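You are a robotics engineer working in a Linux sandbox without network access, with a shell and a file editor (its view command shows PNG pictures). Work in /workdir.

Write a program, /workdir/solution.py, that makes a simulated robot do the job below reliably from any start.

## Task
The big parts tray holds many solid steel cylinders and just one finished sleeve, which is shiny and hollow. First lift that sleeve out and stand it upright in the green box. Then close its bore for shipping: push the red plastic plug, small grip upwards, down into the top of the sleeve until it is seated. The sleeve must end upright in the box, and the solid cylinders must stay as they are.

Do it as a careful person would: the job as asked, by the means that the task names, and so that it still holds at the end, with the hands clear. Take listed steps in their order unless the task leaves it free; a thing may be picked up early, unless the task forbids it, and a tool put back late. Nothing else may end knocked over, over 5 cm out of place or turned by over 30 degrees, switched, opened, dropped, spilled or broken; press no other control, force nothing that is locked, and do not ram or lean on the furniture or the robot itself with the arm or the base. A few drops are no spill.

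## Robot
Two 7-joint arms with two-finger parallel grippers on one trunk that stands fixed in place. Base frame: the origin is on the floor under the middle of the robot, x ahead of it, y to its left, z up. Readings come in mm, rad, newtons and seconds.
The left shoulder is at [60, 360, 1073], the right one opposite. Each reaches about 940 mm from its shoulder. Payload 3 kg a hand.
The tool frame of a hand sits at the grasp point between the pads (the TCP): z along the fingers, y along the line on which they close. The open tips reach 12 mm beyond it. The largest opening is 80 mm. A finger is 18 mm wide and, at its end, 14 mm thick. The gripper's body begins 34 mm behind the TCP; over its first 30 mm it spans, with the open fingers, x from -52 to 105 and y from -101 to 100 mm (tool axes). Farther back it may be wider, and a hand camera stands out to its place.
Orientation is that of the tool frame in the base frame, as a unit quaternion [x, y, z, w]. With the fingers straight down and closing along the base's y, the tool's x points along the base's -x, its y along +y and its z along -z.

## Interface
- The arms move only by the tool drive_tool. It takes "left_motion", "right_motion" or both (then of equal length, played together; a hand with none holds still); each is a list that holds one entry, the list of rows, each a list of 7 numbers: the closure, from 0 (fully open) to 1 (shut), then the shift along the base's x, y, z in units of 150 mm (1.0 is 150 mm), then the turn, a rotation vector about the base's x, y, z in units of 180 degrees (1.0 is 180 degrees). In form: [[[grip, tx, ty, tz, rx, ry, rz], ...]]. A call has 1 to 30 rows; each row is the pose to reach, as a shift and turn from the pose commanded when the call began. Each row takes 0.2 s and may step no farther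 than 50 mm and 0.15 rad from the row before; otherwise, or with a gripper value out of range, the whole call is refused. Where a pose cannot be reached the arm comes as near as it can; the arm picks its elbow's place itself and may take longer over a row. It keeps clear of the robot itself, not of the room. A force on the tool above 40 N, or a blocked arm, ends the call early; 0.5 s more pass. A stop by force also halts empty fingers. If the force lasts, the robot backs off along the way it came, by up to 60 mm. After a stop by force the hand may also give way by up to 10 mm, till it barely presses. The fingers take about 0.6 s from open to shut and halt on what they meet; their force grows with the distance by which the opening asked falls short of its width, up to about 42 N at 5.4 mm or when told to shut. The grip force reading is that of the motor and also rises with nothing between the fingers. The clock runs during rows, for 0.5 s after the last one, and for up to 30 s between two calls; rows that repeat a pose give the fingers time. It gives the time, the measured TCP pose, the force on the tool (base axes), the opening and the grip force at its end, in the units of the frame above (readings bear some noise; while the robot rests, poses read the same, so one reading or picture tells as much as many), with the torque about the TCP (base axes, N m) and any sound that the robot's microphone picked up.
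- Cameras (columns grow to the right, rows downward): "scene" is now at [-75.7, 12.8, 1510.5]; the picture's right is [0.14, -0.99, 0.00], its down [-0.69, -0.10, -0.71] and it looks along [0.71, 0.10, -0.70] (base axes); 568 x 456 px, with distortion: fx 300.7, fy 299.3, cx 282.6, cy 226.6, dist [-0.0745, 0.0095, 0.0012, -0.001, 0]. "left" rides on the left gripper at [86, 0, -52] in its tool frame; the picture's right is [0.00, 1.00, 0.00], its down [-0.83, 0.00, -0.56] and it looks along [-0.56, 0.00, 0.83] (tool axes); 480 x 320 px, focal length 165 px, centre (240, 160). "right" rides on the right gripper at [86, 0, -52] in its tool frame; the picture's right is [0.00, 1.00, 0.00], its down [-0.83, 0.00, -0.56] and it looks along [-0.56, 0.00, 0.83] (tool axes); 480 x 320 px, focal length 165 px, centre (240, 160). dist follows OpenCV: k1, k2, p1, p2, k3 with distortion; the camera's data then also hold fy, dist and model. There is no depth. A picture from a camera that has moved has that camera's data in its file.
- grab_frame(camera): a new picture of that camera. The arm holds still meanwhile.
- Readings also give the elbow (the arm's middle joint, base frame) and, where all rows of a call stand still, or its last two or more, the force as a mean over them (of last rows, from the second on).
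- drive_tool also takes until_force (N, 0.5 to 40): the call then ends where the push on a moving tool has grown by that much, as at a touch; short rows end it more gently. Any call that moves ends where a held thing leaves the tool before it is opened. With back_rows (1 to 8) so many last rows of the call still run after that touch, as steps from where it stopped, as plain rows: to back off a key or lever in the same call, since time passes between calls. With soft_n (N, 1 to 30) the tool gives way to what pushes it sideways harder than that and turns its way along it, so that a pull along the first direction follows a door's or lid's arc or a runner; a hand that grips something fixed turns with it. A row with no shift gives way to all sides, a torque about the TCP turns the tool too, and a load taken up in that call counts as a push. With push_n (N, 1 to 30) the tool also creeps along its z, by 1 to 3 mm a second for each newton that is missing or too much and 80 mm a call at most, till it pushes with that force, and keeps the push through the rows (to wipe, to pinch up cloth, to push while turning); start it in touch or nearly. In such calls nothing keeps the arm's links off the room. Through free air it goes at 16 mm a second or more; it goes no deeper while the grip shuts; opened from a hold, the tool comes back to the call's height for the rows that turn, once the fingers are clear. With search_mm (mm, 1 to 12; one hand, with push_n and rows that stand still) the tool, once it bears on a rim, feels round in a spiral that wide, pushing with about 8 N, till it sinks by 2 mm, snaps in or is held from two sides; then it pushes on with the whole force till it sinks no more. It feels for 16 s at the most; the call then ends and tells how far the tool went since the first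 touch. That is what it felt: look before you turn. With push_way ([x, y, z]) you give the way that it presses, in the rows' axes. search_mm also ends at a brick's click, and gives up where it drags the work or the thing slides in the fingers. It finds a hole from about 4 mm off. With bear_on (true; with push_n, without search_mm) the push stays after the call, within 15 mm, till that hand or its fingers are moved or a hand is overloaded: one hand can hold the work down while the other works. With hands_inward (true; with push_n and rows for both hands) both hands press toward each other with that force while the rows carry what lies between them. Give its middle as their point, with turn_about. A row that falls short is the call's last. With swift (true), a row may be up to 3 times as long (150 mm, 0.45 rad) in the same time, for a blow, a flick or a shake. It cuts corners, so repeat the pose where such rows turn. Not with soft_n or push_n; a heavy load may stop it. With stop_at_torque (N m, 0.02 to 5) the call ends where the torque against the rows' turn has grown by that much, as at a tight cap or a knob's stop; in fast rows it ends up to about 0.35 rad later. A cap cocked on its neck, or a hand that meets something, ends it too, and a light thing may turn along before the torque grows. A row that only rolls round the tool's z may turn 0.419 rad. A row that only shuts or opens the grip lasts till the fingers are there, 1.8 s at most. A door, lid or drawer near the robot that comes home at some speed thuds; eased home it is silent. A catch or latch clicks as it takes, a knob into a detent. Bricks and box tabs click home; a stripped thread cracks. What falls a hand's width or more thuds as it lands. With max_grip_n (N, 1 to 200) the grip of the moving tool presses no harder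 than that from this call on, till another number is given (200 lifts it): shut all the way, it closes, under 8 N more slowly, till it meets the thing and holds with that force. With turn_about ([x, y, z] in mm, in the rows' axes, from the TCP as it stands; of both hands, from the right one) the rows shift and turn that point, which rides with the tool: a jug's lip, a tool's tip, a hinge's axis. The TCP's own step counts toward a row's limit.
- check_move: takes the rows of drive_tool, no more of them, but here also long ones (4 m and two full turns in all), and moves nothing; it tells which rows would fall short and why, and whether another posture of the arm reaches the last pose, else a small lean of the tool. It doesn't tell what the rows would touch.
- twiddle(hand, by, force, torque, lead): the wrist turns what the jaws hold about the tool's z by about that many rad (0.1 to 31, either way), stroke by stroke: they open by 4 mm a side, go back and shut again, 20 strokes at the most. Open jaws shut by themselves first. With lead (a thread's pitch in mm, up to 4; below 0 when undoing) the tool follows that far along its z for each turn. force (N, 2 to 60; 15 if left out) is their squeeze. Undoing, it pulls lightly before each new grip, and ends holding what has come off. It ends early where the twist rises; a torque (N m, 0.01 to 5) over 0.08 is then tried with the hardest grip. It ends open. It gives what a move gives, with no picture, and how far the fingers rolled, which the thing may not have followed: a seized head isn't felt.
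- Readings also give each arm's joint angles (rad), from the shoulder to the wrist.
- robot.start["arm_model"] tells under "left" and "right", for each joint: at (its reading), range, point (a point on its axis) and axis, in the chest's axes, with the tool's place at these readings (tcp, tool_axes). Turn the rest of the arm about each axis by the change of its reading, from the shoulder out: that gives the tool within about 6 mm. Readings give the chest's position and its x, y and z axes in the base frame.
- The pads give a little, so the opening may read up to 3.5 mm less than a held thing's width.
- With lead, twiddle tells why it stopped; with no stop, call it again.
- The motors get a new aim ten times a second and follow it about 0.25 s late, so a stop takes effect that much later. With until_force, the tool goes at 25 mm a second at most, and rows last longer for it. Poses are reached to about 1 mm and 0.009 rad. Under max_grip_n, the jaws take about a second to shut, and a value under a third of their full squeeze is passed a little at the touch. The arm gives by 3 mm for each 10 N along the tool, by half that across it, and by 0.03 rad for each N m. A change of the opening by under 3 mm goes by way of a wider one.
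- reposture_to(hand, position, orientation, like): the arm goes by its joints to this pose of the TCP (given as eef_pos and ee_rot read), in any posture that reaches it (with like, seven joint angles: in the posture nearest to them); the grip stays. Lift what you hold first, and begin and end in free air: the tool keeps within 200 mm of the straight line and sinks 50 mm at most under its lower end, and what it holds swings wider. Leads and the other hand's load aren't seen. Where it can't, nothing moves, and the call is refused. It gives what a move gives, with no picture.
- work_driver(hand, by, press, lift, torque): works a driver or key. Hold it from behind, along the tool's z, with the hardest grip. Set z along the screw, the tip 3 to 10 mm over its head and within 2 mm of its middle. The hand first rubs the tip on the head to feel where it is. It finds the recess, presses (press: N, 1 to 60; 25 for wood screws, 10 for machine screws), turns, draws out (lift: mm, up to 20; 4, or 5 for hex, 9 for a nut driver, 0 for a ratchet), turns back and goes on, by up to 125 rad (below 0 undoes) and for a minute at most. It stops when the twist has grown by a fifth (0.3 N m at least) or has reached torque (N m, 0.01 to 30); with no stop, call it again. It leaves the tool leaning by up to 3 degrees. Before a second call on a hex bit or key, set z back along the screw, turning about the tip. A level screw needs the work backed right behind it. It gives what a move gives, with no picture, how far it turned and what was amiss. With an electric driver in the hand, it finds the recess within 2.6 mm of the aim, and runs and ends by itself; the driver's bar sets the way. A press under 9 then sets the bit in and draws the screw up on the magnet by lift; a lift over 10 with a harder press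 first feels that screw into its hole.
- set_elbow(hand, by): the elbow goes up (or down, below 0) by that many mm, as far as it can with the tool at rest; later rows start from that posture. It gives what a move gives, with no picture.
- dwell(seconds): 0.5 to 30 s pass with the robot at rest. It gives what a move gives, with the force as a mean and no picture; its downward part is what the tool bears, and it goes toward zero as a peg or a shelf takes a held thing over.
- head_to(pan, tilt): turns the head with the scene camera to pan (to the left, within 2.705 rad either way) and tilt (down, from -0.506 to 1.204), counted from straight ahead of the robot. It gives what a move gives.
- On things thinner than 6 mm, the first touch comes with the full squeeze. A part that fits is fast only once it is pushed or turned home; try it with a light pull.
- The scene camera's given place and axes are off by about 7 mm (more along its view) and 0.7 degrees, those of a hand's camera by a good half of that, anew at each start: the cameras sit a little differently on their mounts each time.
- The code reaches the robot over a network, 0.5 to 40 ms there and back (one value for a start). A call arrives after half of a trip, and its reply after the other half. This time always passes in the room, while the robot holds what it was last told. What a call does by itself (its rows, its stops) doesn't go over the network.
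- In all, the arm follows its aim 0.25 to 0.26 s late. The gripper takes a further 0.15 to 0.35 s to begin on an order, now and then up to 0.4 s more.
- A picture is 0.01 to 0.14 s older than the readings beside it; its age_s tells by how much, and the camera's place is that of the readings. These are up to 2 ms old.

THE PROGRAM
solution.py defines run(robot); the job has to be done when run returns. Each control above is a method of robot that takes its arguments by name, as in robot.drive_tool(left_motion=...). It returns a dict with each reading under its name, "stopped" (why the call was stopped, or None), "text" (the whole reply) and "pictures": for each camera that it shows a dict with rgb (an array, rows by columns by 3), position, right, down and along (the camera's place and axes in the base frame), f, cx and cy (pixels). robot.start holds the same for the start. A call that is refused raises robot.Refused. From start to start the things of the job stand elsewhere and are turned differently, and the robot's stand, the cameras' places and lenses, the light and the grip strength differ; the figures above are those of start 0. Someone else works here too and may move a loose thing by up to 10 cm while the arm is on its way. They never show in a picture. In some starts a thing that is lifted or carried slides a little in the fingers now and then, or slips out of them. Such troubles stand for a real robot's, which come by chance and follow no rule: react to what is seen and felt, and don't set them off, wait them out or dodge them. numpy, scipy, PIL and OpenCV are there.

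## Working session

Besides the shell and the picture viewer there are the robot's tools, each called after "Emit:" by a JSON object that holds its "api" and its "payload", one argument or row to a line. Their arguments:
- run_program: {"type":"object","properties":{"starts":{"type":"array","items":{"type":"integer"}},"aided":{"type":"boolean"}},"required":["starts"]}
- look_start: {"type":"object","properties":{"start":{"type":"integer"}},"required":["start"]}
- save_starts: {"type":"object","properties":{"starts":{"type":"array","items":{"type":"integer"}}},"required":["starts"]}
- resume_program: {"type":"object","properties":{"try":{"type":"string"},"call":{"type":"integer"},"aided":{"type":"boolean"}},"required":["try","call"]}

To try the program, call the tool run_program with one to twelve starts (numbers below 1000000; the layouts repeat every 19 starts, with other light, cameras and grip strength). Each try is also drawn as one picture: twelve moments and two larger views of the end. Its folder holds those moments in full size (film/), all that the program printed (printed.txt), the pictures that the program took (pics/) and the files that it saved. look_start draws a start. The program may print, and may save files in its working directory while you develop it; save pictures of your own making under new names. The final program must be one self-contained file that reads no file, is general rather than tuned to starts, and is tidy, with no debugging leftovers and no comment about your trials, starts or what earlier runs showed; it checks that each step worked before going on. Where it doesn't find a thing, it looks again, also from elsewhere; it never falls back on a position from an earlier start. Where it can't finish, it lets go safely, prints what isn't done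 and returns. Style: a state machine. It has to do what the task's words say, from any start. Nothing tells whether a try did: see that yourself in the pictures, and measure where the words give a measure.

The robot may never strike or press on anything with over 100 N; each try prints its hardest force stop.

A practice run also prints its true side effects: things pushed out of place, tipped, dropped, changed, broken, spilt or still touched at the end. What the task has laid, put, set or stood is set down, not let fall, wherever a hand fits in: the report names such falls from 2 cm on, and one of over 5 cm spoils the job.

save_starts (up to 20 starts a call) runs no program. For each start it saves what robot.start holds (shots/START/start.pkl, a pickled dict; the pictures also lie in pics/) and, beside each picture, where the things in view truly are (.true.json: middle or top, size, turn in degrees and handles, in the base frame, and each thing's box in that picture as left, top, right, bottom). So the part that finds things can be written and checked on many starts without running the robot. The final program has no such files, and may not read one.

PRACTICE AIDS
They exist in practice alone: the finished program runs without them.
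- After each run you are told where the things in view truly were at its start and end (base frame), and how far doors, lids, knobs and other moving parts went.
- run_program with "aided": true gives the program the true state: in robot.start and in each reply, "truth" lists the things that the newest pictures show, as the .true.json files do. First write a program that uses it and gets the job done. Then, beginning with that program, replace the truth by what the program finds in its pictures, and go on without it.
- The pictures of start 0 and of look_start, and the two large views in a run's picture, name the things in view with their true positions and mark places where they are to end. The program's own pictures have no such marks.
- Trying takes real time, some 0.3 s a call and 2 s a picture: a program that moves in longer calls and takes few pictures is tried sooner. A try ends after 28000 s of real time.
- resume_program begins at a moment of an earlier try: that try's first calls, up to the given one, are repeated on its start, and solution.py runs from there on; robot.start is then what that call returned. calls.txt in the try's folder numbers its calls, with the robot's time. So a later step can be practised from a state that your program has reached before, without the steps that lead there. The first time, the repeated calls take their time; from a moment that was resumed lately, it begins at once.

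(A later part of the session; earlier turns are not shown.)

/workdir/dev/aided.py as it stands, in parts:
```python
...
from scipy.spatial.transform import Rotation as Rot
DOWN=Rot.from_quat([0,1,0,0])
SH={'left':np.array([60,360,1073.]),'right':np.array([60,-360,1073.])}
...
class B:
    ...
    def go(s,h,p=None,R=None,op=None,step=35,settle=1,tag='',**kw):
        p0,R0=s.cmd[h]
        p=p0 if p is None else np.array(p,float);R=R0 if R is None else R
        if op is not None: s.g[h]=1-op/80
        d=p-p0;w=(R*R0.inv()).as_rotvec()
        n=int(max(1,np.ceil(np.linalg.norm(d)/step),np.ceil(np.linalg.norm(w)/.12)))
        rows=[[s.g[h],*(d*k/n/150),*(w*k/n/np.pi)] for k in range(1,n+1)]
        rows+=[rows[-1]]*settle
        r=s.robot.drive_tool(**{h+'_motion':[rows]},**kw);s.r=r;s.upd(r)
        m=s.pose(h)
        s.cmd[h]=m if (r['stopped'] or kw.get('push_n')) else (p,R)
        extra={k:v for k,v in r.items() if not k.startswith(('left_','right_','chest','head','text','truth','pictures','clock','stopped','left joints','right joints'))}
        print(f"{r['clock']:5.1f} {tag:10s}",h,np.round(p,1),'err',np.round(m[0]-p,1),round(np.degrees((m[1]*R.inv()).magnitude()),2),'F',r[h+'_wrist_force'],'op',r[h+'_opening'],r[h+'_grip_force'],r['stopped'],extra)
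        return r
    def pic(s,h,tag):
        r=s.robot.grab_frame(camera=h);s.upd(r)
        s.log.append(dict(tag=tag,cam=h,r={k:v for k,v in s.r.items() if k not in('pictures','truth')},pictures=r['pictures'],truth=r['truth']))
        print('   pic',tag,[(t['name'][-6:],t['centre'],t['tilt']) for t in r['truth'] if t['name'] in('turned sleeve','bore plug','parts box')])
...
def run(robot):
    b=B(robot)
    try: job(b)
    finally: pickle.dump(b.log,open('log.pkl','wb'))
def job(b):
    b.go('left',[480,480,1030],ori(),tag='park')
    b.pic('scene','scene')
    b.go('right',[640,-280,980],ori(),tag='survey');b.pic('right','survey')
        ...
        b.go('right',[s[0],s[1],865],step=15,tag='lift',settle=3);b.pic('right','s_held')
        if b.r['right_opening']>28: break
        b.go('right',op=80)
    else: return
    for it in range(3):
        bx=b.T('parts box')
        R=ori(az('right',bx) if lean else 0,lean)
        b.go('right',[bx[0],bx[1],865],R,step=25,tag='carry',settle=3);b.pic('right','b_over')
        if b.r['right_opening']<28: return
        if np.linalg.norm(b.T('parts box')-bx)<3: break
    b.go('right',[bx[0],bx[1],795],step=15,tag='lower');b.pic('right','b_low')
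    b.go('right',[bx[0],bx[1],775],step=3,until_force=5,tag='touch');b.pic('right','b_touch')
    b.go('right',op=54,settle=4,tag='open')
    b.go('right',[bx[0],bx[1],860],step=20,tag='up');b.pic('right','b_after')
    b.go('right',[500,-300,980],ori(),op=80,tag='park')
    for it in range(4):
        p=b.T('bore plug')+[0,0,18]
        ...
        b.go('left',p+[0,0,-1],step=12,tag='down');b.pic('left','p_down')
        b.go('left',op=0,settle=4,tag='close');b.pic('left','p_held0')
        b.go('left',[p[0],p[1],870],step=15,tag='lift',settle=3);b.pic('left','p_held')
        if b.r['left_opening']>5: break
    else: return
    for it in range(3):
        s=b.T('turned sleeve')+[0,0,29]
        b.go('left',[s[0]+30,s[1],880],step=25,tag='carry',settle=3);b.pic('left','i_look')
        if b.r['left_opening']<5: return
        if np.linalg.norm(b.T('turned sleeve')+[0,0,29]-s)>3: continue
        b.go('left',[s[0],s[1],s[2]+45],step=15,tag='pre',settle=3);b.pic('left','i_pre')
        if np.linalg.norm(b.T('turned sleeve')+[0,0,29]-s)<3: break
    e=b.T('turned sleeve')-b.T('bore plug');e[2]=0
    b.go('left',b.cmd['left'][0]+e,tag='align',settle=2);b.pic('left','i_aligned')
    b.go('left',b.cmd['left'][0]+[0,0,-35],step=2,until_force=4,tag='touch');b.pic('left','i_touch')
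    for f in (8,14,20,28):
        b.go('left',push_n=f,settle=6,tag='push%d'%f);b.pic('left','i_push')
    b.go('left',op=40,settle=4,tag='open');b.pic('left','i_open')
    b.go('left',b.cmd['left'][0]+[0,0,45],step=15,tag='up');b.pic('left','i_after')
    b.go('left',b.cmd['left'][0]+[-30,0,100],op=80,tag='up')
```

Emit:
{"api": "run_program", "payload": {
  "starts": [0],
  "aided": true
}}

```text
start 0: the program ran to its end; ended at 61 s after 55 calls; force stops 0; side effects: none; picture: runs/003_start0/film.png
truly, at the start (base frame, mm): turned sleeve middle [690.0, -233.0, 769.0], turned -88.0 degrees; pass box top [529.0, 46.0, 739.0], turned 106.0 degrees; bore plug middle [351.0, 190.0, 753.0], turned 3.0 degrees; sleeve bore top [690.0, -233.0, 780.0], turned -172.0 degrees; steel blank middle [667.0, 169.0, 765.0], turned 123.0 degrees; steel blank middle [666.0, 99.0, 765.0], turned 153.0 degrees; steel blank middle [667.0, 277.0, 765.0], turned -68.0 degrees; steel blank middle [774.0, 169.0, 765.0], turned -58.0 degrees; steel blank middle [775.0, 99.0, 765.0], turned -33.0 degrees; steel blank middle [666.0, -10.0, 765.0], turned -166.0 degrees; steel blank middle [774.0, 278.0, 765.0], turned -100.0 degrees; parts box middle [529.0, 46.0, 762.0], turned 106.0 degrees; steel blank middle [667.0, -79.0, 765.0], turned 84.0 degrees; steel blank middle [840.0, 170.0, 765.0], turned 119.0 degrees; steel blank middle [841.0, 99.0, 765.0], turned -144.0 degrees; steel blank middle [775.0, -10.0, 765.0], turned 91.0 degrees
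truly, at the end (base frame, mm): turned sleeve middle [532.0, 44.0, 768.0], turned -88.0 degrees; pass box top [530.0, 45.0, 739.0], turned 106.0 degrees; bore plug middle [532.0, 43.0, 797.0], turned 4.0 degrees; sleeve bore top [532.0, 44.0, 779.0], turned -171.0 degrees; parts box middle [530.0, 45.0, 762.0], turned 106.0 degrees; steel blank middle [666.0, -10.0, 765.0], turned -166.0 degrees; steel blank middle [666.0, 99.0, 765.0], turned 153.0 degrees; steel blank middle [667.0, -79.0, 765.0], turned 84.0 degrees; steel blank middle [667.0, 169.0, 765.0], turned 123.0 degrees; steel blank middle [775.0, -10.0, 765.0], turned 91.0 degrees; steel blank middle [775.0, 99.0, 765.0], turned -33.0 degrees; steel blank middle [667.0, 277.0, 765.0], turned -68.0 degrees; steel blank middle [775.0, -81.0, 765.0], turned 173.0 degrees; steel blank middle [774.0, 169.0, 765.0], turned -58.0 degrees; steel blank middle [840.0, -9.0, 765.0], turned 159.0 degrees; steel blank middle [841.0, 99.0, 765.0], turned -144.0 degrees
truly, parts that move: parts scale tare button slides from 0 (shut) to 2 (open) mm: -0 at the start, -0 to -0 on the way, -0 at the end
 None {}
   pic i_look [('sleeve', [530.0, 45.0, 768.0], 0), ('e plug', [561.0, 46.0, 864.0], 0), ('ts box', [529.0, 46.0, 762.0], 0)]
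 42.9 pre        left [530.  45. 842.] err [-0.8  0.3 -0.2] 0.0 F [-0.5, 0.3, 0.1] op 11.0 42.4 None {}
   pic i_pre [('sleeve', [530.0, 45.0, 768.0], 0), ('e plug', [530.0, 45.0, 825.0], 0), ('ts box', [529.0, 46.0, 762.0], 0)]
 44.1 align      left [530.  45. 842.] err [-0.8  0.3 -0.2] 0.0 F [0.3, -1.0, 0.2] op 11.0 42.0 None {}
   pic i_aligned [('sleeve', [530.0, 45.0, 768.0], 0), ('e plug', [530.0, 45.0, 825.0], 0), ('ts box', [529.0, 46.0, 762.0], 0)]
 48.0 touch      left [530.  45. 807.] err [-0.4 -0.5  7.2] 0.0 F [-0.8, 0.6, -0.6] op 11.0 42.2 stopped in row 17 (left hand): the force on the tool changed by as much as was asked; the commanded pose now lies on the row's line, as far along as the tool got {}
   pic i_touch [('sleeve', [530.0, 45.0, 768.0], 0), ('e plug', [531.0, 44.0, 797.0], 0), ('ts box', [529.0, 46.0, 762.0], 0)]
 49.9 push8      left [529.6  44.5 814.2] err [ 0.1 -0.2  0. ] 0.11 F [-1.3, 1.6, 7.9] op 11.0 42.0 None {}
   pic i_push [('sleeve', [530.0, 45.0, 768.0], 0), ('e plug', [531.0, 44.0, 797.0], 0), ('ts box', [529.0, 46.0, 762.0], 0)]
 51.9 push14     left [529.7  44.3 814.2] err [ 0.4 -0.3 -0.2] 0.0 F [-2.6, 2.9, 14.8] op 11.0 41.5 None {}
   pic i_push [('sleeve', [531.0, 45.0, 768.0], 0), ('e plug', [531.0, 44.0, 797.0], 0), ('ts box', [529.0, 46.0, 762.0], 0)]
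 53.8 push20     left [530.1  44.  814. ] err [ 0.3 -0.1 -0.1] 0.26 F [-3.9, 2.9, 21.5] op 11.0 42.3 None {}
   pic i_push [('sleeve', [531.0, 44.0, 768.0], 0), ('e plug', [531.0, 44.0, 797.0], 0), ('ts box', [530.0, 46.0, 762.0], 0)]
 55.8 push28     left [530.4  43.9 813.9] err [ 0.8 -0.8  0.2] 0.11 F [-4.9, 5.6, 29.9] op 11.0 41.9 None {}
   pic i_push [('sleeve', [531.0, 44.0, 768.0], 0), ('e plug', [532.0, 43.0, 797.0], 0), ('ts box', [530.0, 45.0, 762.0], 0)]
 58.2 open       left [531.2  43.1 814.1] err [0.8 0.1 0.2] 0.0 F [1.3, 0.1, 0.1] op 40.0 0.1 None {}
   pic i_open [('sleeve', [532.0, 44.0, 768.0], 0), ('e plug', [532.0, 43.0, 797.0], 0), ('ts box', [530.0, 45.0, 762.0], 0)]
 59.5 up         left [531.2  43.1 859.1] err [ -4.2   0.9 -12.5] 0.47 F [0.0, -0.2, 0.0] op 40.0 0.0 None {}
   pic i_after [('sleeve', [532.0, 44.0, 768.0], 0), ('e plug', [532.0, 43.0, 797.0], 0), ('ts box', [530.0, 45.0, 762.0], 0)]
 60.9 up         left [501.2  43.1 959.1] err [ -5.1  -0.5 -12.1] 0.36 F [-0.8, -0.4, 0.6] op 79.8 0.0 None {}
```

```bash
cd /workdir; ls runs runs/003_start0; cut -c1-260 runs/003_start0/printed.txt
```

```text
runs:
002_start0
003_start0

runs/003_start0:
calls.txt
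film
film.png
log.pkl
pics
printed.txt
solution.py
  2.9 park       left [ 480.  480. 1030.] err [-0.9  0.1  0.8] 0.11 F [-0.4, -0.3, -0.3] op 80.1 0.0 None {}
   pic scene [('sleeve', [690.0, -233.0, 769.0], 0), ('e plug', [351.0, 190.0, 753.0], 0)]
  4.1 survey     right [ 640. -280.  980.] err [-1.   0.4  1.4] 0.11 F [-0.6, -0.3, -0.2] op 80.1 0.1 None {}
   pic survey [('sleeve', [690.0, -233.0, 769.0], 0), ('e plug', [351.0, 190.0, 753.0], 0)]
  6.0 look       right [ 730. -233.  878.] err [-1.1  1.5  0.4] 0.0 F [-0.1, 0.0, -0.1] op 80.1 0.1 None {}
   pic s_look [('sleeve', [690.0, -233.0, 769.0], 0), ('e plug', [351.0, 190.0, 753.0], 0)]
  7.5 pre        right [ 690. -233.  823.] err [-0.9  0.2 -0.8] 0.0 F [0.0, 0.5, -0.1] op 55.8 0.2 None {}
   pic s_pre [('sleeve', [690.0, -233.0, 769.0], 0), ('e plug', [351.0, 190.0, 753.0], 0)]
  9.1 down       right [ 690. -233.  784.] err [-0.8  1.2 -1.2] 0.0 F [-0.6, 0.5, 0.6] op 55.8 0.0 None {}
   pic s_down [('sleeve', [690.0, -233.0, 769.0], 0), ('e plug', [351.0, 190.0, 753.0], 0)]
 11.1 close      right [ 690. -233.  784.] err [-0.8  0.9 -1.1] 0.0 F [0.2, -1.0, 0.0] op 34.1 42.0 None {}
   pic s_held0 [('sleeve', [690.0, -232.0, 769.0], 0), ('e plug', [351.0, 190.0, 753.0], 0)]
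 13.4 lift       right [ 690. -233.  865.] err [-2.1  0.1 -1.5] 0.0 F [0.2, 0.3, -2.8] op 34.1 41.7 None {}
   pic s_held [('sleeve', [689.0, -233.0, 850.0], 0), ('e plug', [351.0, 190.0, 753.0], 0)]
 17.1 carry      right [529.  46. 865.] err [-0.3 -0.5  0.4] 0.0 F [0.8, 0.1, -2.8] op 34.1 41.9 None {}
   pic b_over [('sleeve', [530.0, 45.0, 851.0], 0), ('e plug', [351.0, 190.0, 753.0], 0), ('ts box', [529.0, 46.0, 762.0], 0)]
 18.9 lower      right [529.  46. 795.] err [ 0.  -1.7  0.3] 0.0 F [0.6, 0.1, -2.2] op 34.1 41.9 None {}
   pic b_low [('sleeve', [530.0, 44.0, 781.0], 0), ('e plug', [351.0, 190.0, 753.0], 0), ('ts box', [529.0, 46.0, 762.0], 0)]
 20.9 touch      right [529.  46. 775.] err [ 0.5 -0.5  7.2] 0.0 F [-0.3, -0.4, -2.2] op 34.1 42.0 stopped in row 7 (right hand): the force on the tool changed by as much as was asked; the commanded pose now lies on the row's line, as far along as the tool got
   pic b_touch [('sleeve', [530.0, 46.0, 768.0], 0), ('e plug', [351.0, 190.0, 753.0], 0), ('ts box', [529.0, 46.0, 762.0], 0)]
 22.8 open       right [529.5  45.5 782.2] err [-0.8 -0.2 -0.3] 0.0 F [-0.5, 0.3, 0.9] op 53.8 0.0 None {}
 24.4 up         right [529.  46. 860.] err [-1.3 -1.2 -1.4] 0.0 F [-0.7, -0.2, 0.1] op 53.8 0.1 None {}
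   pic b_after [('sleeve', [530.0, 45.0, 768.0], 0), ('e plug', [351.0, 190.0, 753.0], 0), ('ts box', [529.0, 46.0, 762.0], 0)]
 27.3 park       right [ 500. -300.  980.] err [ 2.2  0.6 -1. ] 0.0 F [-0.5, 0.4, -0.1] op 79.8 0.1 None {}
 30.0 look       left [371. 190. 881.] err [-2.  -0.2  1.9] 0.11 F [0.2, 0.4, 0.0] op 80.1 0.1 None {}
   pic p_look [('sleeve', [530.0, 45.0, 768.0], 0), ('e plug', [351.0, 190.0, 753.0], 0), ('ts box', [529.0, 46.0, 762.0], 0)]
 31.8 pre        left [351. 190. 806.] err [-0.6  1.1  1.4] 0.0 F [-0.7, 0.6, 0.2] op 39.8 0.0 None {}
   pic p_pre [('sleeve', [530.0, 45.0, 768.0], 0), ('e plug', [351.0, 190.0, 753.0], 0), ('ts box', [529.0, 46.0, 762.0], 0)]
 33.1 down       left [351. 190. 770.] err [-1.2  0.4  0.3] 0.0 F [-0.3, -0.6, 0.2] op 39.8 0.1 None {}
   pic p_down [('sleeve', [530.0, 45.0, 768.0], 0), ('e plug', [351.0, 190.0, 753.0], 0), ('ts box', [529.0, 46.0, 762.0], 0)]
 35.1 close      left [351. 190. 770.] err [-1.2  0.4  0.4] 0.0 F [-0.5, -0.1, -0.3] op 11.0 41.9 None {}
   pic p_held0 [('sleeve', [530.0, 45.0, 768.0], 0), ('e plug', [351.0, 190.0, 753.0], 0), ('ts box', [529.0, 46.0, 762.0], 0)]
 37.6 lift       left [351. 190. 870.] err [-1.   0.3  0.6] 0.0 F [-0.8, 1.0, -0.3] op 11.0 42.2 None {}
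   pic p_held [('sleeve', [530.0, 45.0, 768.0], 0), ('e plug', [351.0, 190.0, 853.0], 0), ('ts box', [529.0, 46.0, 762.0], 0)]
 41.0 carry      left [560.  45. 880.] err [0.  0.8 1.3] 0.11 F [0.2, -0.1, 0.0] op 11.0 41.9 None {}
   pic i_look [('sleeve', [530.0, 45.0, 768.0], 0), ('e plug', [561.0, 46.0, 864.0], 0), ('ts box', [529.0, 46.0, 762.0], 0)]
 42.9 pre        left [530.  45. 842.] err [-0.8  0.3 -0.2] 0.0 F [-0.5, 0.3, 0.1] op 11.0 42.4 None {}
   pic i_pre [('sleeve', [530.0, 45.0, 768.0], 0), ('e plug', [530.0, 45.0, 825.0], 0), ('ts box', [529.0, 46.0, 762.0], 0)]
 44.1 align      left [530.  45. 842.] err [-0.8  0.3 -0.2] 0.0 F [0.3, -1.0, 0.2] op 11.0 42.0 None {}
   pic i_aligned [('sleeve', [530.0, 45.0, 768.0], 0), ('e plug', [530.0, 45.0, 825.0], 0), ('ts box', [529.0, 46.0, 762.0], 0)]
 48.0 touch      left [530.  45. 807.] err [-0.4 -0.5  7.2] 0.0 F [-0.8, 0.6, -0.6] op 11.0 42.2 stopped in row 17 (left hand): the force on the tool changed by as much as was asked; the commanded pose now lies on the row's line, as far along as the tool got {
   pic i_touch [('sleeve', [530.0, 45.0, 768.0], 0), ('e plug', [531.0, 44.0, 797.0], 0), ('ts box', [529.0, 46.0, 762.0], 0)]
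 49.9 push8      left [529.6  44.5 814.2] err [ 0.1 -0.2  0. ] 0.11 F [-1.3, 1.6, 7.9] op 11.0 42.0 None {}
   pic i_push [('sleeve', [530.0, 45.0, 768.0], 0), ('e plug', [531.0, 44.0, 797.0], 0), ('ts box', [529.0, 46.0, 762.0], 0)]
 51.9 push14     left [529.7  44.3 814.2] err [ 0.4 -0.3 -0.2] 0.0 F [-2.6, 2.9, 14.8] op 11.0 41.5 None {}
   pic i_push [('sleeve', [531.0, 45.0, 768.0], 0), ('e plug', [531.0, 44.0, 797.0], 0), ('ts box', [529.0, 46.0, 762.0], 0)]
 53.8 push20     left [530.1  44.  814. ] err [ 0.3 -0.1 -0.1] 0.26 F [-3.9, 2.9, 21.5] op 11.0 42.3 None {}
   pic i_push [('sleeve', [531.0, 44.0, 768.0], 0), ('e plug', [531.0, 44.0, 797.0], 0), ('ts box', [530.0, 46.0, 762.0], 0)]
 55.8 push28     left [530.4  43.9 813.9] err [ 0.8 -0.8  0.2] 0.11 F [-4.9, 5.6, 29.9] op 11.0 41.9 None {}
   pic i_push [('sleeve', [531.0, 44.0, 768.0], 0), ('e plug', [532.0, 43.0, 797.0], 0), ('ts box', [530.0, 45.0, 762.0], 0)]
 58.2 open       left [531.2  43.1 814.1] err [0.8 0.1 0.2] 0.0 F [1.3, 0.1, 0.1] op 40.0 0.1 None {}
   pic i_open [('sleeve', [532.0, 44.0, 768.0], 0), ('e plug', [532.0, 43.0, 797.0], 0), ('ts box', [530.0, 45.0, 762.0], 0)]
 59.5 up         left [531.2  43.1 859.1] err [ -4.2   0.9 -12.5] 0.47 F [0.0, -0.2, 0.0] op 40.0 0.0 None {}
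   pic i_after [('sleeve', [532.0, 44.0, 768.0], 0), ('e plug', [532.0, 43.0, 797.0], 0), ('ts box', [530.0, 45.0, 762.0], 0)]
 60.9 up         left [501.2  43.1 959.1] err [ -5.1  -0.5 -12.1] 0.36 F [-0.8, -0.4, 0.6] op 79.8 0.0 None {}
```

View /workdir/runs/003_start0/film.png

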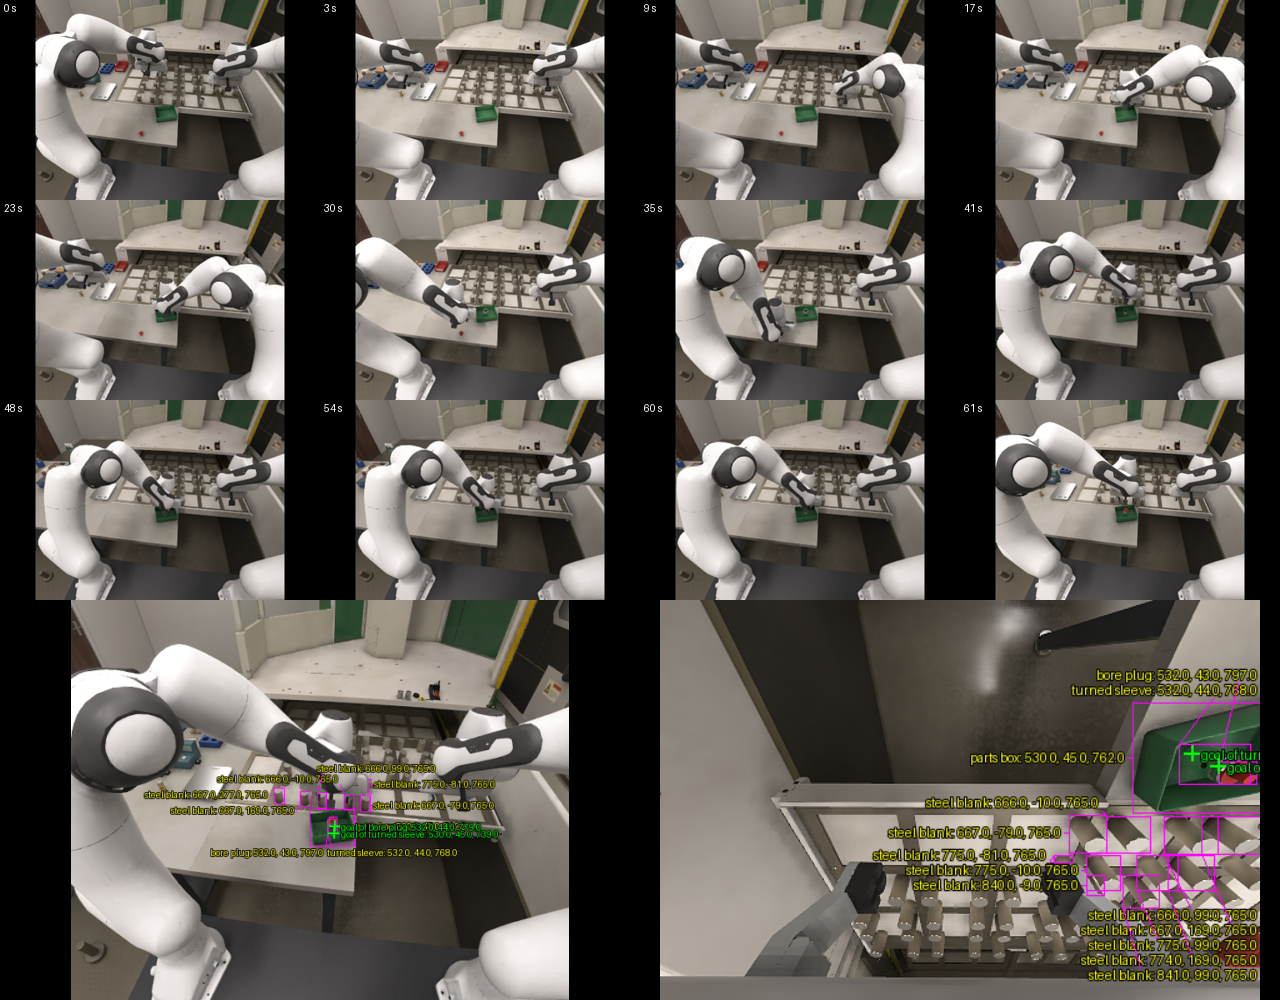

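```bash
cd /workdir; cat > dev/lib.py <<'E'
import pickle,cv2,numpy as np,glob
def load(run): return pickle.load(open(f'{run}/log.pkl','rb'))
def sheet(items,out,cols=3,sc=1.0,crop=None):
    ims=[]
    for name,rgb in items:
        im=np.ascontiguousarray(rgb[...,::-1]) if rgb.ndim==3 else cv2.cvtColor(rgb,cv2.COLOR_GRAY2BGR)
        if crop: im=im[crop[1]:crop[3],crop[0]:crop[2]]
        im=cv2.resize(im,None,fx=sc,fy=sc,interpolation=cv2.INTER_CUBIC)
        cv2.putText(im,str(name),(4,14),0,.45,(0,0,0),3);cv2.putText(im,str(name),(4,14),0,.45,(0,255,255),1)
        ims.append(im)
    h=max(i.shape[0] for i in ims);w=max(i.shape[1] for i in ims)
    ims=[cv2.copyMakeBorder(i,0,h-i.shape[0],0,w-i.shape[1],0) for i in ims]
    while len(ims)%cols: ims.append(ims[0]*0)
    cv2.imwrite(out,np.vstack([np.hstack(ims[i:i+cols]) for i in range(0,len(ims),cols)]))
E
cd dev; python3 -c "
from lib import *
L=load('../runs/003_start0')
sheet([(e['tag'],e['pictures'][e['cam']]['rgb']) for e in L if e['tag'] in ('b_over','b_low','b_after','p_pre','p_held','i_look','i_pre','i_touch','i_after')],'../pics/a.png',3,1.6,(90,0,390,320))
"
```

```text
(no output)
```

View /workdir/pics/a.png

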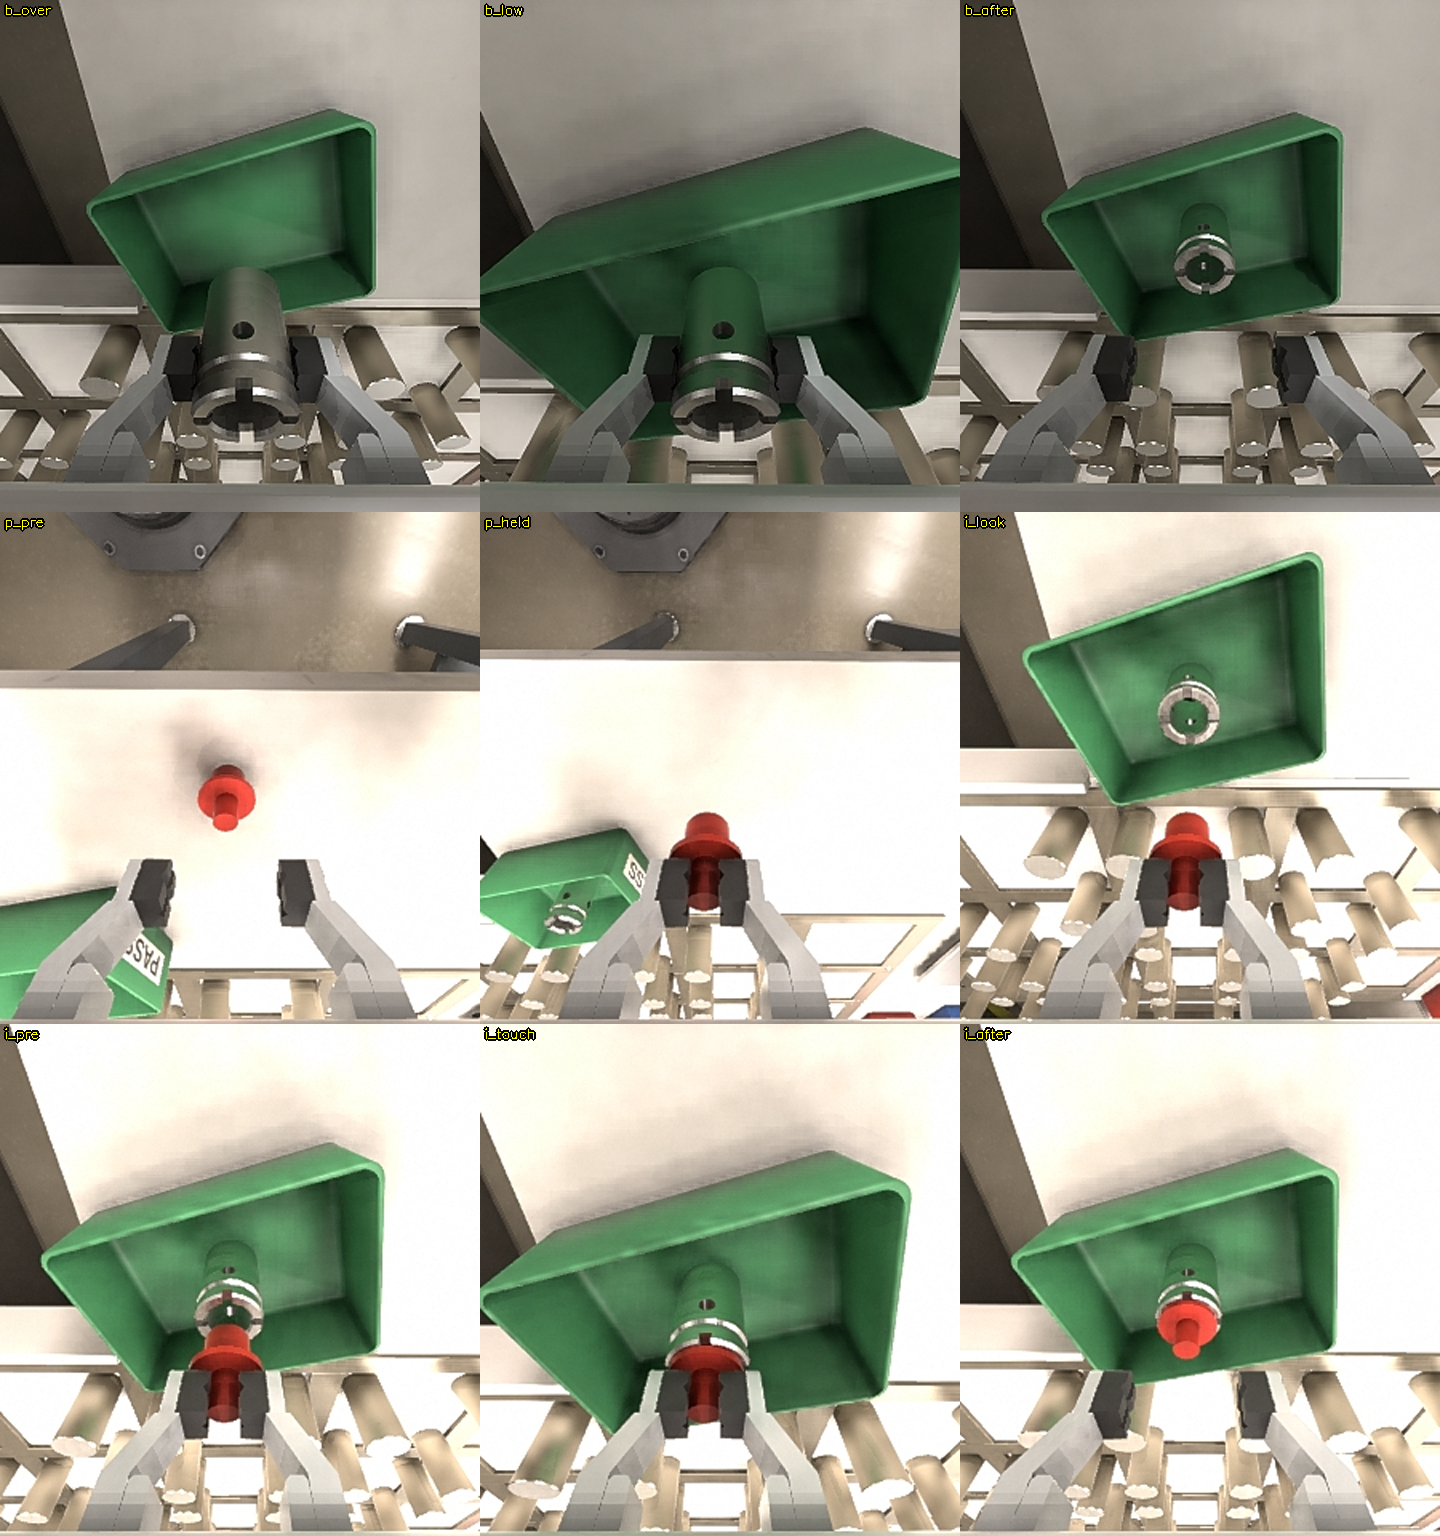

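```bash
cd /workdir; python3 - <<'E'
s=open('dev/aided.py').read()
s=s.replace("DOWN=Rot","_o=[]\ndef print(*a): _o.append(' '.join(str(x) for x in a))\nDOWN=Rot",1)
s=s.replace("finally: pickle.dump(b.log,open('log.pkl','wb'))","finally:\n        pickle.dump(b.log,open('log.pkl','wb'));open('out.txt','w').write('\\n'.join(_o)+'\\n')")
s=s.replace("s.cmd[h]=m if (r['stopped'] or kw.get('push_n')) else (p,R)","s.cmd[h]=m if (r['stopped'] or kw.get('push_n') or np.linalg.norm(m[0]-p)>5) else (p,R)")
s=s.replace("for f in (8,14,20,28):","for f in (12,):")
s=s.replace("if b.r['right_opening']<28: return","if b.r['right_opening']<28: b.pic('scene','lost');return")
s=s.replace("if b.r['left_opening']<5: return","if b.r['left_opening']<5: b.pic('scene','lost');return")
open('dev/aided.py','w').write(s)
E
cp dev/aided.py solution.py
```

```text
(no output)
```

Emit:
{"api": "run_program", "payload": {
  "starts": [1,3,5,9,11,12,14,17],
  "aided": true
}}

```text
start 1: the program ran to its end; ended at 58 s after 49 calls; force stops 0; side effects: none; picture: runs/004_start1/film.png
truly, at the start (base frame, mm): turned sleeve middle [776.0, -413.0, 764.0], turned -23.0 degrees; pass box top [592.0, -44.0, 739.0], turned -10.0 degrees; bore plug middle [508.0, 93.0, 753.0], turned -90.0 degrees; sleeve bore top [776.0, -413.0, 775.0], turned -106.0 degrees; parts box middle [592.0, -44.0, 762.0], turned -10.0 degrees; steel blank middle [716.0, 49.0, 765.0], turned 153.0 degrees; steel blank middle [717.0, 119.0, 765.0], turned 123.0 degrees; steel blank middle [716.0, -60.0, 765.0], turned -166.0 degrees; steel blank middle [717.0, -129.0, 765.0], turned 84.0 degrees
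truly, at the end (base frame, mm): turned sleeve middle [592.0, -45.0, 768.0], turned -23.0 degrees; pass box top [592.0, -44.0, 739.0], turned -10.0 degrees; bore plug middle [593.0, -45.0, 797.0], turned -99.0 degrees; sleeve bore top [592.0, -45.0, 779.0], turned -106.0 degrees; parts box middle [592.0, -44.0, 762.0], turned -10.0 degrees; steel blank middle [716.0, -60.0, 765.0], turned -166.0 degrees; steel blank middle [717.0, -129.0, 765.0], turned 84.0 degrees; steel blank middle [716.0, 49.0, 765.0], turned 153.0 degrees; steel blank middle [717.0, 119.0, 765.0], turned 123.0 degrees; steel blank middle [825.0, -60.0, 765.0], turned 91.0 degrees; steel blank middle [825.0, -131.0, 765.0], turned 173.0 degrees; steel blank middle [825.0, 49.0, 765.0], turned -33.0 degrees; steel blank middle [824.0, 119.0, 765.0], turned -58.0 degrees; steel blank middle [717.0, 227.0, 765.0], turned -68.0 degrees; steel blank middle [890.0, -59.0, 765.0], turned 159.0 degrees; steel blank middle [891.0, -130.0, 765.0], turned -32.0 degrees

start 3: the program ran to its end; ended at 59 s after 53 calls; force stops 0; side effects: none; picture: runs/004_start3/film.png
truly, at the start (base frame, mm): turned sleeve middle [749.0, -317.0, 764.0], turned 156.0 degrees; pass box top [472.0, 113.0, 739.0], turned -138.0 degrees; bore plug middle [581.0, 289.0, 753.0], turned -2.0 degrees; sleeve bore top [749.0, -317.0, 775.0], turned 72.0 degrees; steel blank middle [667.0, 219.0, 765.0], turned 123.0 degrees; steel blank middle [666.0, 149.0, 765.0], turned 153.0 degrees; parts box middle [472.0, 113.0, 762.0], turned -138.0 degrees; steel blank middle [667.0, 327.0, 765.0], turned -68.0 degrees; steel blank middle [666.0, 39.0, 765.0], turned -166.0 degrees; steel blank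 middle [775.0, 218.0, 765.0], turned -58.0 degrees; steel blank middle [775.0, 149.0, 765.0], turned -33.0 degrees; steel blank middle [841.0, -317.0, 765.0], turned -89.0 degrees; steel blank middle [841.0, -210.0, 765.0], turned 130.0 degrees; steel blank middle [774.0, 327.0, 765.0], turned -100.0 degrees; steel blank middle [667.0, -29.0, 765.0], turned 84.0 degrees; steel blank middle [842.0, -388.0, 765.0], turned -33.0 degrees
truly, at the end (base frame, mm): turned sleeve middle [472.0, 113.0, 768.0], turned 156.0 degrees; pass box top [472.0, 113.0, 739.0], turned -138.0 degrees; bore plug middle [473.0, 113.0, 797.0], turned 12.0 degrees; sleeve bore top [472.0, 113.0, 779.0], turned 72.0 degrees; parts box middle [472.0, 113.0, 762.0], turned -138.0 degrees; steel blank middle [666.0, 149.0, 765.0], turned 153.0 degrees; steel blank middle [666.0, 39.0, 765.0], turned -166.0 degrees; steel blank middle [667.0, 219.0, 765.0], turned 123.0 degrees; steel blank middle [667.0, -29.0, 765.0], turned 84.0 degrees; steel blank middle [667.0, 327.0, 765.0], turned -68.0 degrees; steel blank middle [775.0, 149.0, 765.0], turned -33.0 degrees; steel blank middle [775.0, 40.0, 765.0], turned 91.0 degrees; steel blank middle [775.0, 218.0, 765.0], turned -58.0 degrees; steel blank middle [841.0, -317.0, 765.0], turned -89.0 degrees; steel blank middle [775.0, -31.0, 765.0], turned 173.0 degrees; steel blank middle [842.0, -388.0, 765.0], turned -33.0 degrees
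truly, parts that move: parts scale tare button slides from 0 (shut) to 2 (open) mm: -0 at the start, -0 to -0 on the way, -0 at the end

start 5: the program ran to its end; ended at 62 s after 53 calls; force stops 0; side effects: none; picture: runs/004_start5/film.png
truly, at the start (base frame, mm): turned sleeve middle [797.0, -208.0, 769.0], turned 170.0 degrees; pass box top [449.0, 260.0, 739.0], turned 108.0 degrees; bore plug middle [596.0, 337.0, 753.0], turned -57.0 degrees; sleeve bore top [797.0, -208.0, 780.0], turned 86.0 degrees; parts box middle [449.0, 260.0, 762.0], turned 108.0 degrees; steel blank middle [717.0, -79.0, 765.0], turned 84.0 degrees; steel blank middle [717.0, 277.0, 765.0], turned -68.0 degrees; steel blank middle [717.0, 169.0, 765.0], turned 123.0 degrees; steel blank middle [716.0, -11.0, 765.0], turned -166.0 degrees; steel blank middle [716.0, 99.0, 765.0], turned 153.0 degrees; steel blank middle [825.0, -81.0, 765.0], turned 173.0 degrees; steel blank middle [824.0, 277.0, 765.0], turned -100.0 degrees; steel blank middle [825.0, -10.0, 765.0], turned 91.0 degrees; steel blank middle [824.0, 168.0, 765.0], turned -58.0 degrees; steel blank middle [892.0, -189.0, 765.0], turned 5.0 degrees; steel blank middle [891.0, -260.0, 765.0], turned 130.0 degrees
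truly, at the end (base frame, mm): turned sleeve middle [449.0, 260.0, 768.0], turned 170.0 degrees; pass box top [449.0, 260.0, 739.0], turned 108.0 degrees; bore plug middle [449.0, 260.0, 797.0], turned -58.0 degrees; sleeve bore top [449.0, 260.0, 779.0], turned 86.0 degrees; parts box middle [449.0, 260.0, 762.0], turned 108.0 degrees; steel blank middle [717.0, 277.0, 765.0], turned -68.0 degrees; steel blank middle [717.0, 169.0, 765.0], turned 123.0 degrees; steel blank middle [717.0, -79.0, 765.0], turned 84.0 degrees; steel blank middle [716.0, 99.0, 765.0], turned 153.0 degrees; steel blank middle [716.0, -11.0, 765.0], turned -166.0 degrees; steel blank middle [825.0, -81.0, 765.0], turned 173.0 degrees; steel blank middle [891.0, -260.0, 765.0], turned 130.0 degrees; steel blank middle [824.0, 277.0, 765.0], turned -100.0 degrees
truly, parts that move: parts scale tare button slides from 0 (shut) to 2 (open) mm: -0 at the start, -0 to -0 on the way, -0 at the end

start 9: the program ran to its end; ended at 54 s after 49 calls; force stops 0; side effects: none; picture: runs/004_start9/film.png
truly, at the start (base frame, mm): turned sleeve middle [680.0, -146.0, 764.0], turned 131.0 degrees; pass box top [512.0, 91.0, 739.0], turned -123.0 degrees; bore plug middle [421.0, 215.0, 753.0], turned -164.0 degrees; sleeve bore top [680.0, -146.0, 775.0], turned 47.0 degrees; steel blank middle [667.0, 277.0, 765.0], turned -68.0 degrees; steel blank middle [667.0, 169.0, 765.0], turned 123.0 degrees; steel blank middle [666.0, 99.0, 765.0], turned 153.0 degrees; parts box middle [512.0, 91.0, 762.0], turned -123.0 degrees; steel blank middle [774.0, 278.0, 765.0], turned -100.0 degrees; steel blank middle [774.0, 169.0, 765.0], turned -58.0 degrees; steel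 blank middle [775.0, 99.0, 765.0], turned -33.0 degrees; steel blank middle [666.0, -10.0, 765.0], turned -166.0 degrees; steel blank middle [840.0, 276.0, 765.0], turned 49.0 degrees; steel blank middle [840.0, 170.0, 765.0], turned 119.0 degrees; steel blank middle [667.0, -79.0, 765.0], turned 84.0 degrees; steel blank middle [841.0, 99.0, 765.0], turned -144.0 degrees
truly, at the end (base frame, mm): turned sleeve middle [512.0, 91.0, 768.0], turned 131.0 degrees; pass box top [512.0, 91.0, 739.0], turned -123.0 degrees; bore plug middle [513.0, 91.0, 797.0], turned -164.0 degrees; sleeve bore top [512.0, 91.0, 779.0], turned 47.0 degrees; parts box middle [512.0, 91.0, 762.0], turned -123.0 degrees; steel blank middle [666.0, 99.0, 765.0], turned 153.0 degrees; steel blank middle [667.0, 169.0, 765.0], turned 123.0 degrees; steel blank middle [666.0, -10.0, 765.0], turned -166.0 degrees; steel blank middle [667.0, -79.0, 765.0], turned 84.0 degrees; steel blank middle [667.0, 277.0, 765.0], turned -68.0 degrees; steel blank middle [775.0, 99.0, 765.0], turned -33.0 degrees; steel blank middle [774.0, 169.0, 765.0], turned -58.0 degrees; steel blank middle [775.0, -10.0, 765.0], turned 91.0 degrees; steel blank middle [775.0, -81.0, 765.0], turned 173.0 degrees; steel blank middle [774.0, 278.0, 765.0], turned -100.0 degrees; steel blank middle [841.0, -259.0, 765.0], turned 130.0 degrees
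truly, parts that move: parts scale tare button slides from 0 (shut) to 2 (open) mm: -0 at the start, -0 to -0 on the way, -0 at the end

start 11: the program crashed; ended at 18 s after 19 calls; force stops 0; side effects: sleeve is still touched; picture: runs/004_start11/film.png
truly, at the start (base frame, mm): turned sleeve middle [716.0, -435.0, 764.0], turned 165.0 degrees; pass box top [468.0, 218.0, 739.0], turned -73.0 degrees; bore plug middle [461.0, 57.0, 753.0], turned 58.0 degrees; sleeve bore top [716.0, -435.0, 775.0], turned 82.0 degrees; parts box middle [468.0, 218.0, 762.0], turned -73.0 degrees; steel blank middle [716.0, -10.0, 765.0], turned -166.0 degrees; steel blank middle [716.0, 99.0, 765.0], turned 153.0 degrees
truly, at the end (base frame, mm): turned sleeve middle [740.0, -500.0, 849.0], turned 163.0 degrees; pass box top [468.0, 218.0, 739.0], turned -73.0 degrees; bore plug middle [461.0, 57.0, 753.0], turned 58.0 degrees; sleeve bore top [740.0, -500.0, 860.0], turned 79.0 degrees; steel blank middle [891.0, -546.0, 765.0], turned -109.0 degrees; steel blank middle [892.0, -437.0, 765.0], turned -33.0 degrees; steel blank middle [891.0, -367.0, 765.0], turned -89.0 degrees; steel blank middle [998.0, -544.0, 765.0], turned -89.0 degrees; steel blank middle [1000.0, -436.0, 765.0], turned 36.0 degrees; steel blank middle [891.0, -259.0, 765.0], turned 130.0 degrees; steel blank middle [998.0, -366.0, 765.0], turned -45.0 degrees; steel blank middle [1064.0, -545.0, 765.0], turned -102.0 degrees; steel blank middle [1063.0, -438.0, 765.0], turned 132.0 degrees; steel blank middle [892.0, -188.0, 765.0], turned 5.0 degrees; steel blank middle [1064.0, -366.0, 765.0], turned 45.0 degrees; steel blank middle [998.0, -258.0, 765.0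], turned -61.0 degrees
Traceback (most recent call last):
  File "solution.py", line 48, in run
    try: job(b)
         ~~~^^^
  File "solution.py", line 73, in job
    b.go('right',[bx[0],bx[1],865],R,step=25,tag='carry',settle=3);b.pic('right','b_over')
    ~~~~^^^^^^^^^^^^^^^^^^^^^^^^^^^^^^^^^^^^^^^^^^^^^^^^^^^^^^^^^^
  File "solution.py", line 28, in go
    r=s.robot.drive_tool(**{h+'_motion':[rows]},**kw);s.r=r;s.upd(r)
Refused: the rows must be a list of 1 to 30 entries

start 12: the program ran to its end; ended at 57 s after 49 calls; force stops 0; side effects: none; picture: runs/004_start12/film.png
truly, at the start (base frame, mm): turned sleeve middle [784.0, -214.0, 769.0], turned -123.0 degrees; pass box top [613.0, 250.0, 739.0], turned 31.0 degrees; bore plug middle [435.0, 140.0, 753.0], turned -153.0 degrees; sleeve bore top [784.0, -214.0, 780.0], turned 153.0 degrees; parts box middle [613.0, 250.0, 762.0], turned 31.0 degrees; steel blank middle [767.0, 277.0, 765.0], turned -68.0 degrees; steel blank middle [767.0, 169.0, 765.0], turned 123.0 degrees; steel blank middle [767.0, -79.0, 765.0], turned 84.0 degrees; steel blank middle [766.0, 98.0, 765.0], turned 153.0 degrees; steel blank middle [874.0, 277.0, 765.0], turned -100.0 degrees; steel blank middle [766.0, -11.0, 765.0], turned -166.0 degrees; steel blank middle [874.0, 168.0, 765.0], turned -58.0 degrees; parts scale tare button middle [749.0, 575.0, 754.0], slid to -0.0 (shut 0.0, open 2.0); steel blank middle [875.0, -81.0, 765.0], turned 173.0 degrees; steel blank middle [941.0, -260.0, 765.0], turned 130.0 degrees; steel blank middle [942.0, -189.0, 765.0], turned 5.0 degrees
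truly, at the end (base frame, mm): turned sleeve middle [613.0, 250.0, 768.0], turned -87.0 degrees; pass box top [613.0, 250.0, 739.0], turned 31.0 degrees; bore plug middle [614.0, 250.0, 797.0], turned -153.0 degrees; sleeve bore top [613.0, 250.0, 779.0], turned -170.0 degrees; parts box middle [613.0, 250.0, 762.0], turned 31.0 degrees; steel blank middle [767.0, 277.0, 765.0], turned -68.0 degrees; steel blank middle [767.0, 169.0, 765.0], turned 123.0 degrees; steel blank middle [766.0, 98.0, 765.0], turned 153.0 degrees; steel blank middle [874.0, 277.0, 765.0], turned -100.0 degrees; steel blank middle [874.0, 168.0, 765.0], turned -58.0 degrees; steel blank middle [766.0, -11.0, 765.0], turned -166.0 degrees; steel blank middle [875.0, 99.0, 765.0], turned -33.0 degrees; steel blank middle [940.0, 276.0, 765.0], turned 49.0 degrees; steel blank middle [767.0, -79.0, 765.0], turned 84.0 degrees; steel blank middle [940.0, 169.0, 765.0], turned 119.0 degrees; parts scale tare button middle [749.0, 575.0, 754.0], slid to -0.0 (shut 0.0, open 2.0)
truly, parts that move: parts scale tare button slides from 0 (shut) to 2 (open) mm: -0 at the start, -0 to -0 on the way, -0 at the end

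start 14: the program ran to its end; ended at 60 s after 53 calls; force stops 0; side effects: none; picture: runs/004_start14/film.png
truly, at the start (base frame, mm): turned sleeve middle [691.0, -422.0, 769.0], turned 86.0 degrees; pass box top [565.0, 56.0, 739.0], turned -97.0 degrees; bore plug middle [416.0, 134.0, 753.0], turned 82.0 degrees; sleeve bore top [691.0, -422.0, 780.0], turned 3.0 degrees; steel blank middle [716.0, 49.0, 765.0], turned 153.0 degrees; steel blank middle [716.0, -60.0, 765.0], turned -166.0 degrees; steel blank middle [717.0, 119.0, 765.0], turned 123.0 degrees; parts box middle [565.0, 56.0, 762.0], turned -97.0 degrees; steel blank middle [717.0, -129.0, 765.0], turned 84.0 degrees; steel blank middle [825.0, 49.0, 765.0], turned -33.0 degrees; steel blank middle [825.0, -60.0, 765.0], turned 91.0 degrees; steel blank middle [824.0, 119.0, 765.0], turned -58.0 degrees; steel blank middle [717.0, 227.0, 765.0], turned -68.0 degrees; steel blank middle [825.0, -131.0, 765.0], turned 173.0 degrees; steel blank middle [891.0, 49.0, 765.0], turned -144.0 degrees; steel blank middle [890.0, -59.0, 765.0], turned 159.0 degrees
truly, at the end (base frame, mm): turned sleeve middle [567.0, 55.0, 768.0], turned 86.0 degrees; pass box top [565.0, 56.0, 739.0], turned -97.0 degrees; bore plug middle [567.0, 55.0, 797.0], turned 85.0 degrees; sleeve bore top [567.0, 55.0, 779.0], turned 3.0 degrees; parts box middle [565.0, 56.0, 762.0], turned -97.0 degrees; steel blank middle [716.0, 49.0, 765.0], turned 153.0 degrees; steel blank middle [717.0, 119.0, 765.0], turned 123.0 degrees; steel blank middle [716.0, -60.0, 765.0], turned -166.0 degrees; steel blank middle [717.0, 227.0, 765.0], turned -68.0 degrees; steel blank middle [717.0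, -129.0, 765.0], turned 84.0 degrees; steel blank middle [825.0, 49.0, 765.0], turned -33.0 degrees; steel blank middle [824.0, 119.0, 765.0], turned -58.0 degrees; steel blank middle [825.0, -60.0, 765.0], turned 91.0 degrees; steel blank middle [824.0, 228.0, 765.0], turned -100.0 degrees; steel blank middle [825.0, -131.0, 765.0], turned 173.0 degrees; steel blank middle [891.0, 49.0, 765.0], turned -144.0 degrees

start 17: the program ran to its end; ended at 56 s after 49 calls; force stops 0; side effects: none; picture: runs/004_start17/film.png
truly, at the start (base frame, mm): turned sleeve middle [873.0, -198.0, 764.0], turned 124.0 degrees; pass box top [583.0, 131.0, 739.0], turned -58.0 degrees; bore plug middle [518.0, 377.0, 753.0], turned 58.0 degrees; sleeve bore top [873.0, -198.0, 775.0], turned 41.0 degrees; steel blank middle [767.0, -129.0, 765.0], turned 84.0 degrees; parts box middle [583.0, 131.0, 762.0], turned -58.0 degrees; steel blank middle [766.0, -61.0, 765.0], turned -166.0 degrees; steel blank middle [875.0, -131.0, 765.0], turned 173.0 degrees; steel blank middle [767.0, 227.0, 765.0], turned -68.0 degrees; steel blank middle [767.0, 119.0, 765.0], turned 123.0 degrees; steel blank middle [942.0, -239.0, 765.0], turned 5.0 degrees; steel blank middle [941.0, -310.0, 765.0], turned 130.0 degrees; steel blank middle [875.0, -60.0, 765.0], turned 91.0 degrees; steel blank middle [766.0, 48.0, 765.0], turned 153.0 degrees; steel blank middle [941.0, -130.0, 765.0], turned -32.0 degrees; steel blank middle [941.0, -417.0, 765.0], turned -89.0 degrees
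truly, at the end (base frame, mm): turned sleeve middle [584.0, 132.0, 768.0], turned 156.0 degrees; pass box top [583.0, 131.0, 739.0], turned -58.0 degrees; bore plug middle [584.0, 131.0, 797.0], turned 58.0 degrees; sleeve bore top [584.0, 132.0, 779.0], turned 72.0 degrees; parts box middle [583.0, 131.0, 762.0], turned -58.0 degrees; steel blank middle [767.0, 119.0, 765.0], turned 123.0 degrees; steel blank middle [766.0, 48.0, 765.0], turned 153.0 degrees; steel blank middle [767.0, 227.0, 765.0], turned -68.0 degrees; steel blank middle [766.0, -61.0, 765.0], turned -166.0 degrees; steel blank middle [874.0, 118.0, 765.0], turned -58.0 degrees; steel blank middle [875.0, 49.0, 765.0], turned -33.0 degrees; steel blank middle [767.0, -129.0, 765.0], turned 84.0 degrees; steel blank middle [874.0, 227.0, 765.0], turned -100.0 degrees; steel blank middle [875.0, -60.0, 765.0], turned 91.0 degrees; steel blank middle [940.0, 119.0, 765.0], turned 119.0 degrees; steel blank middle [941.0, 49.0, 765.0], turned -144.0 degrees
truly, parts that move: parts scale tare button slides from 0 (shut) to 2 (open) mm: -0 at the start, -0 to -0 on the way, -0 at the end
```

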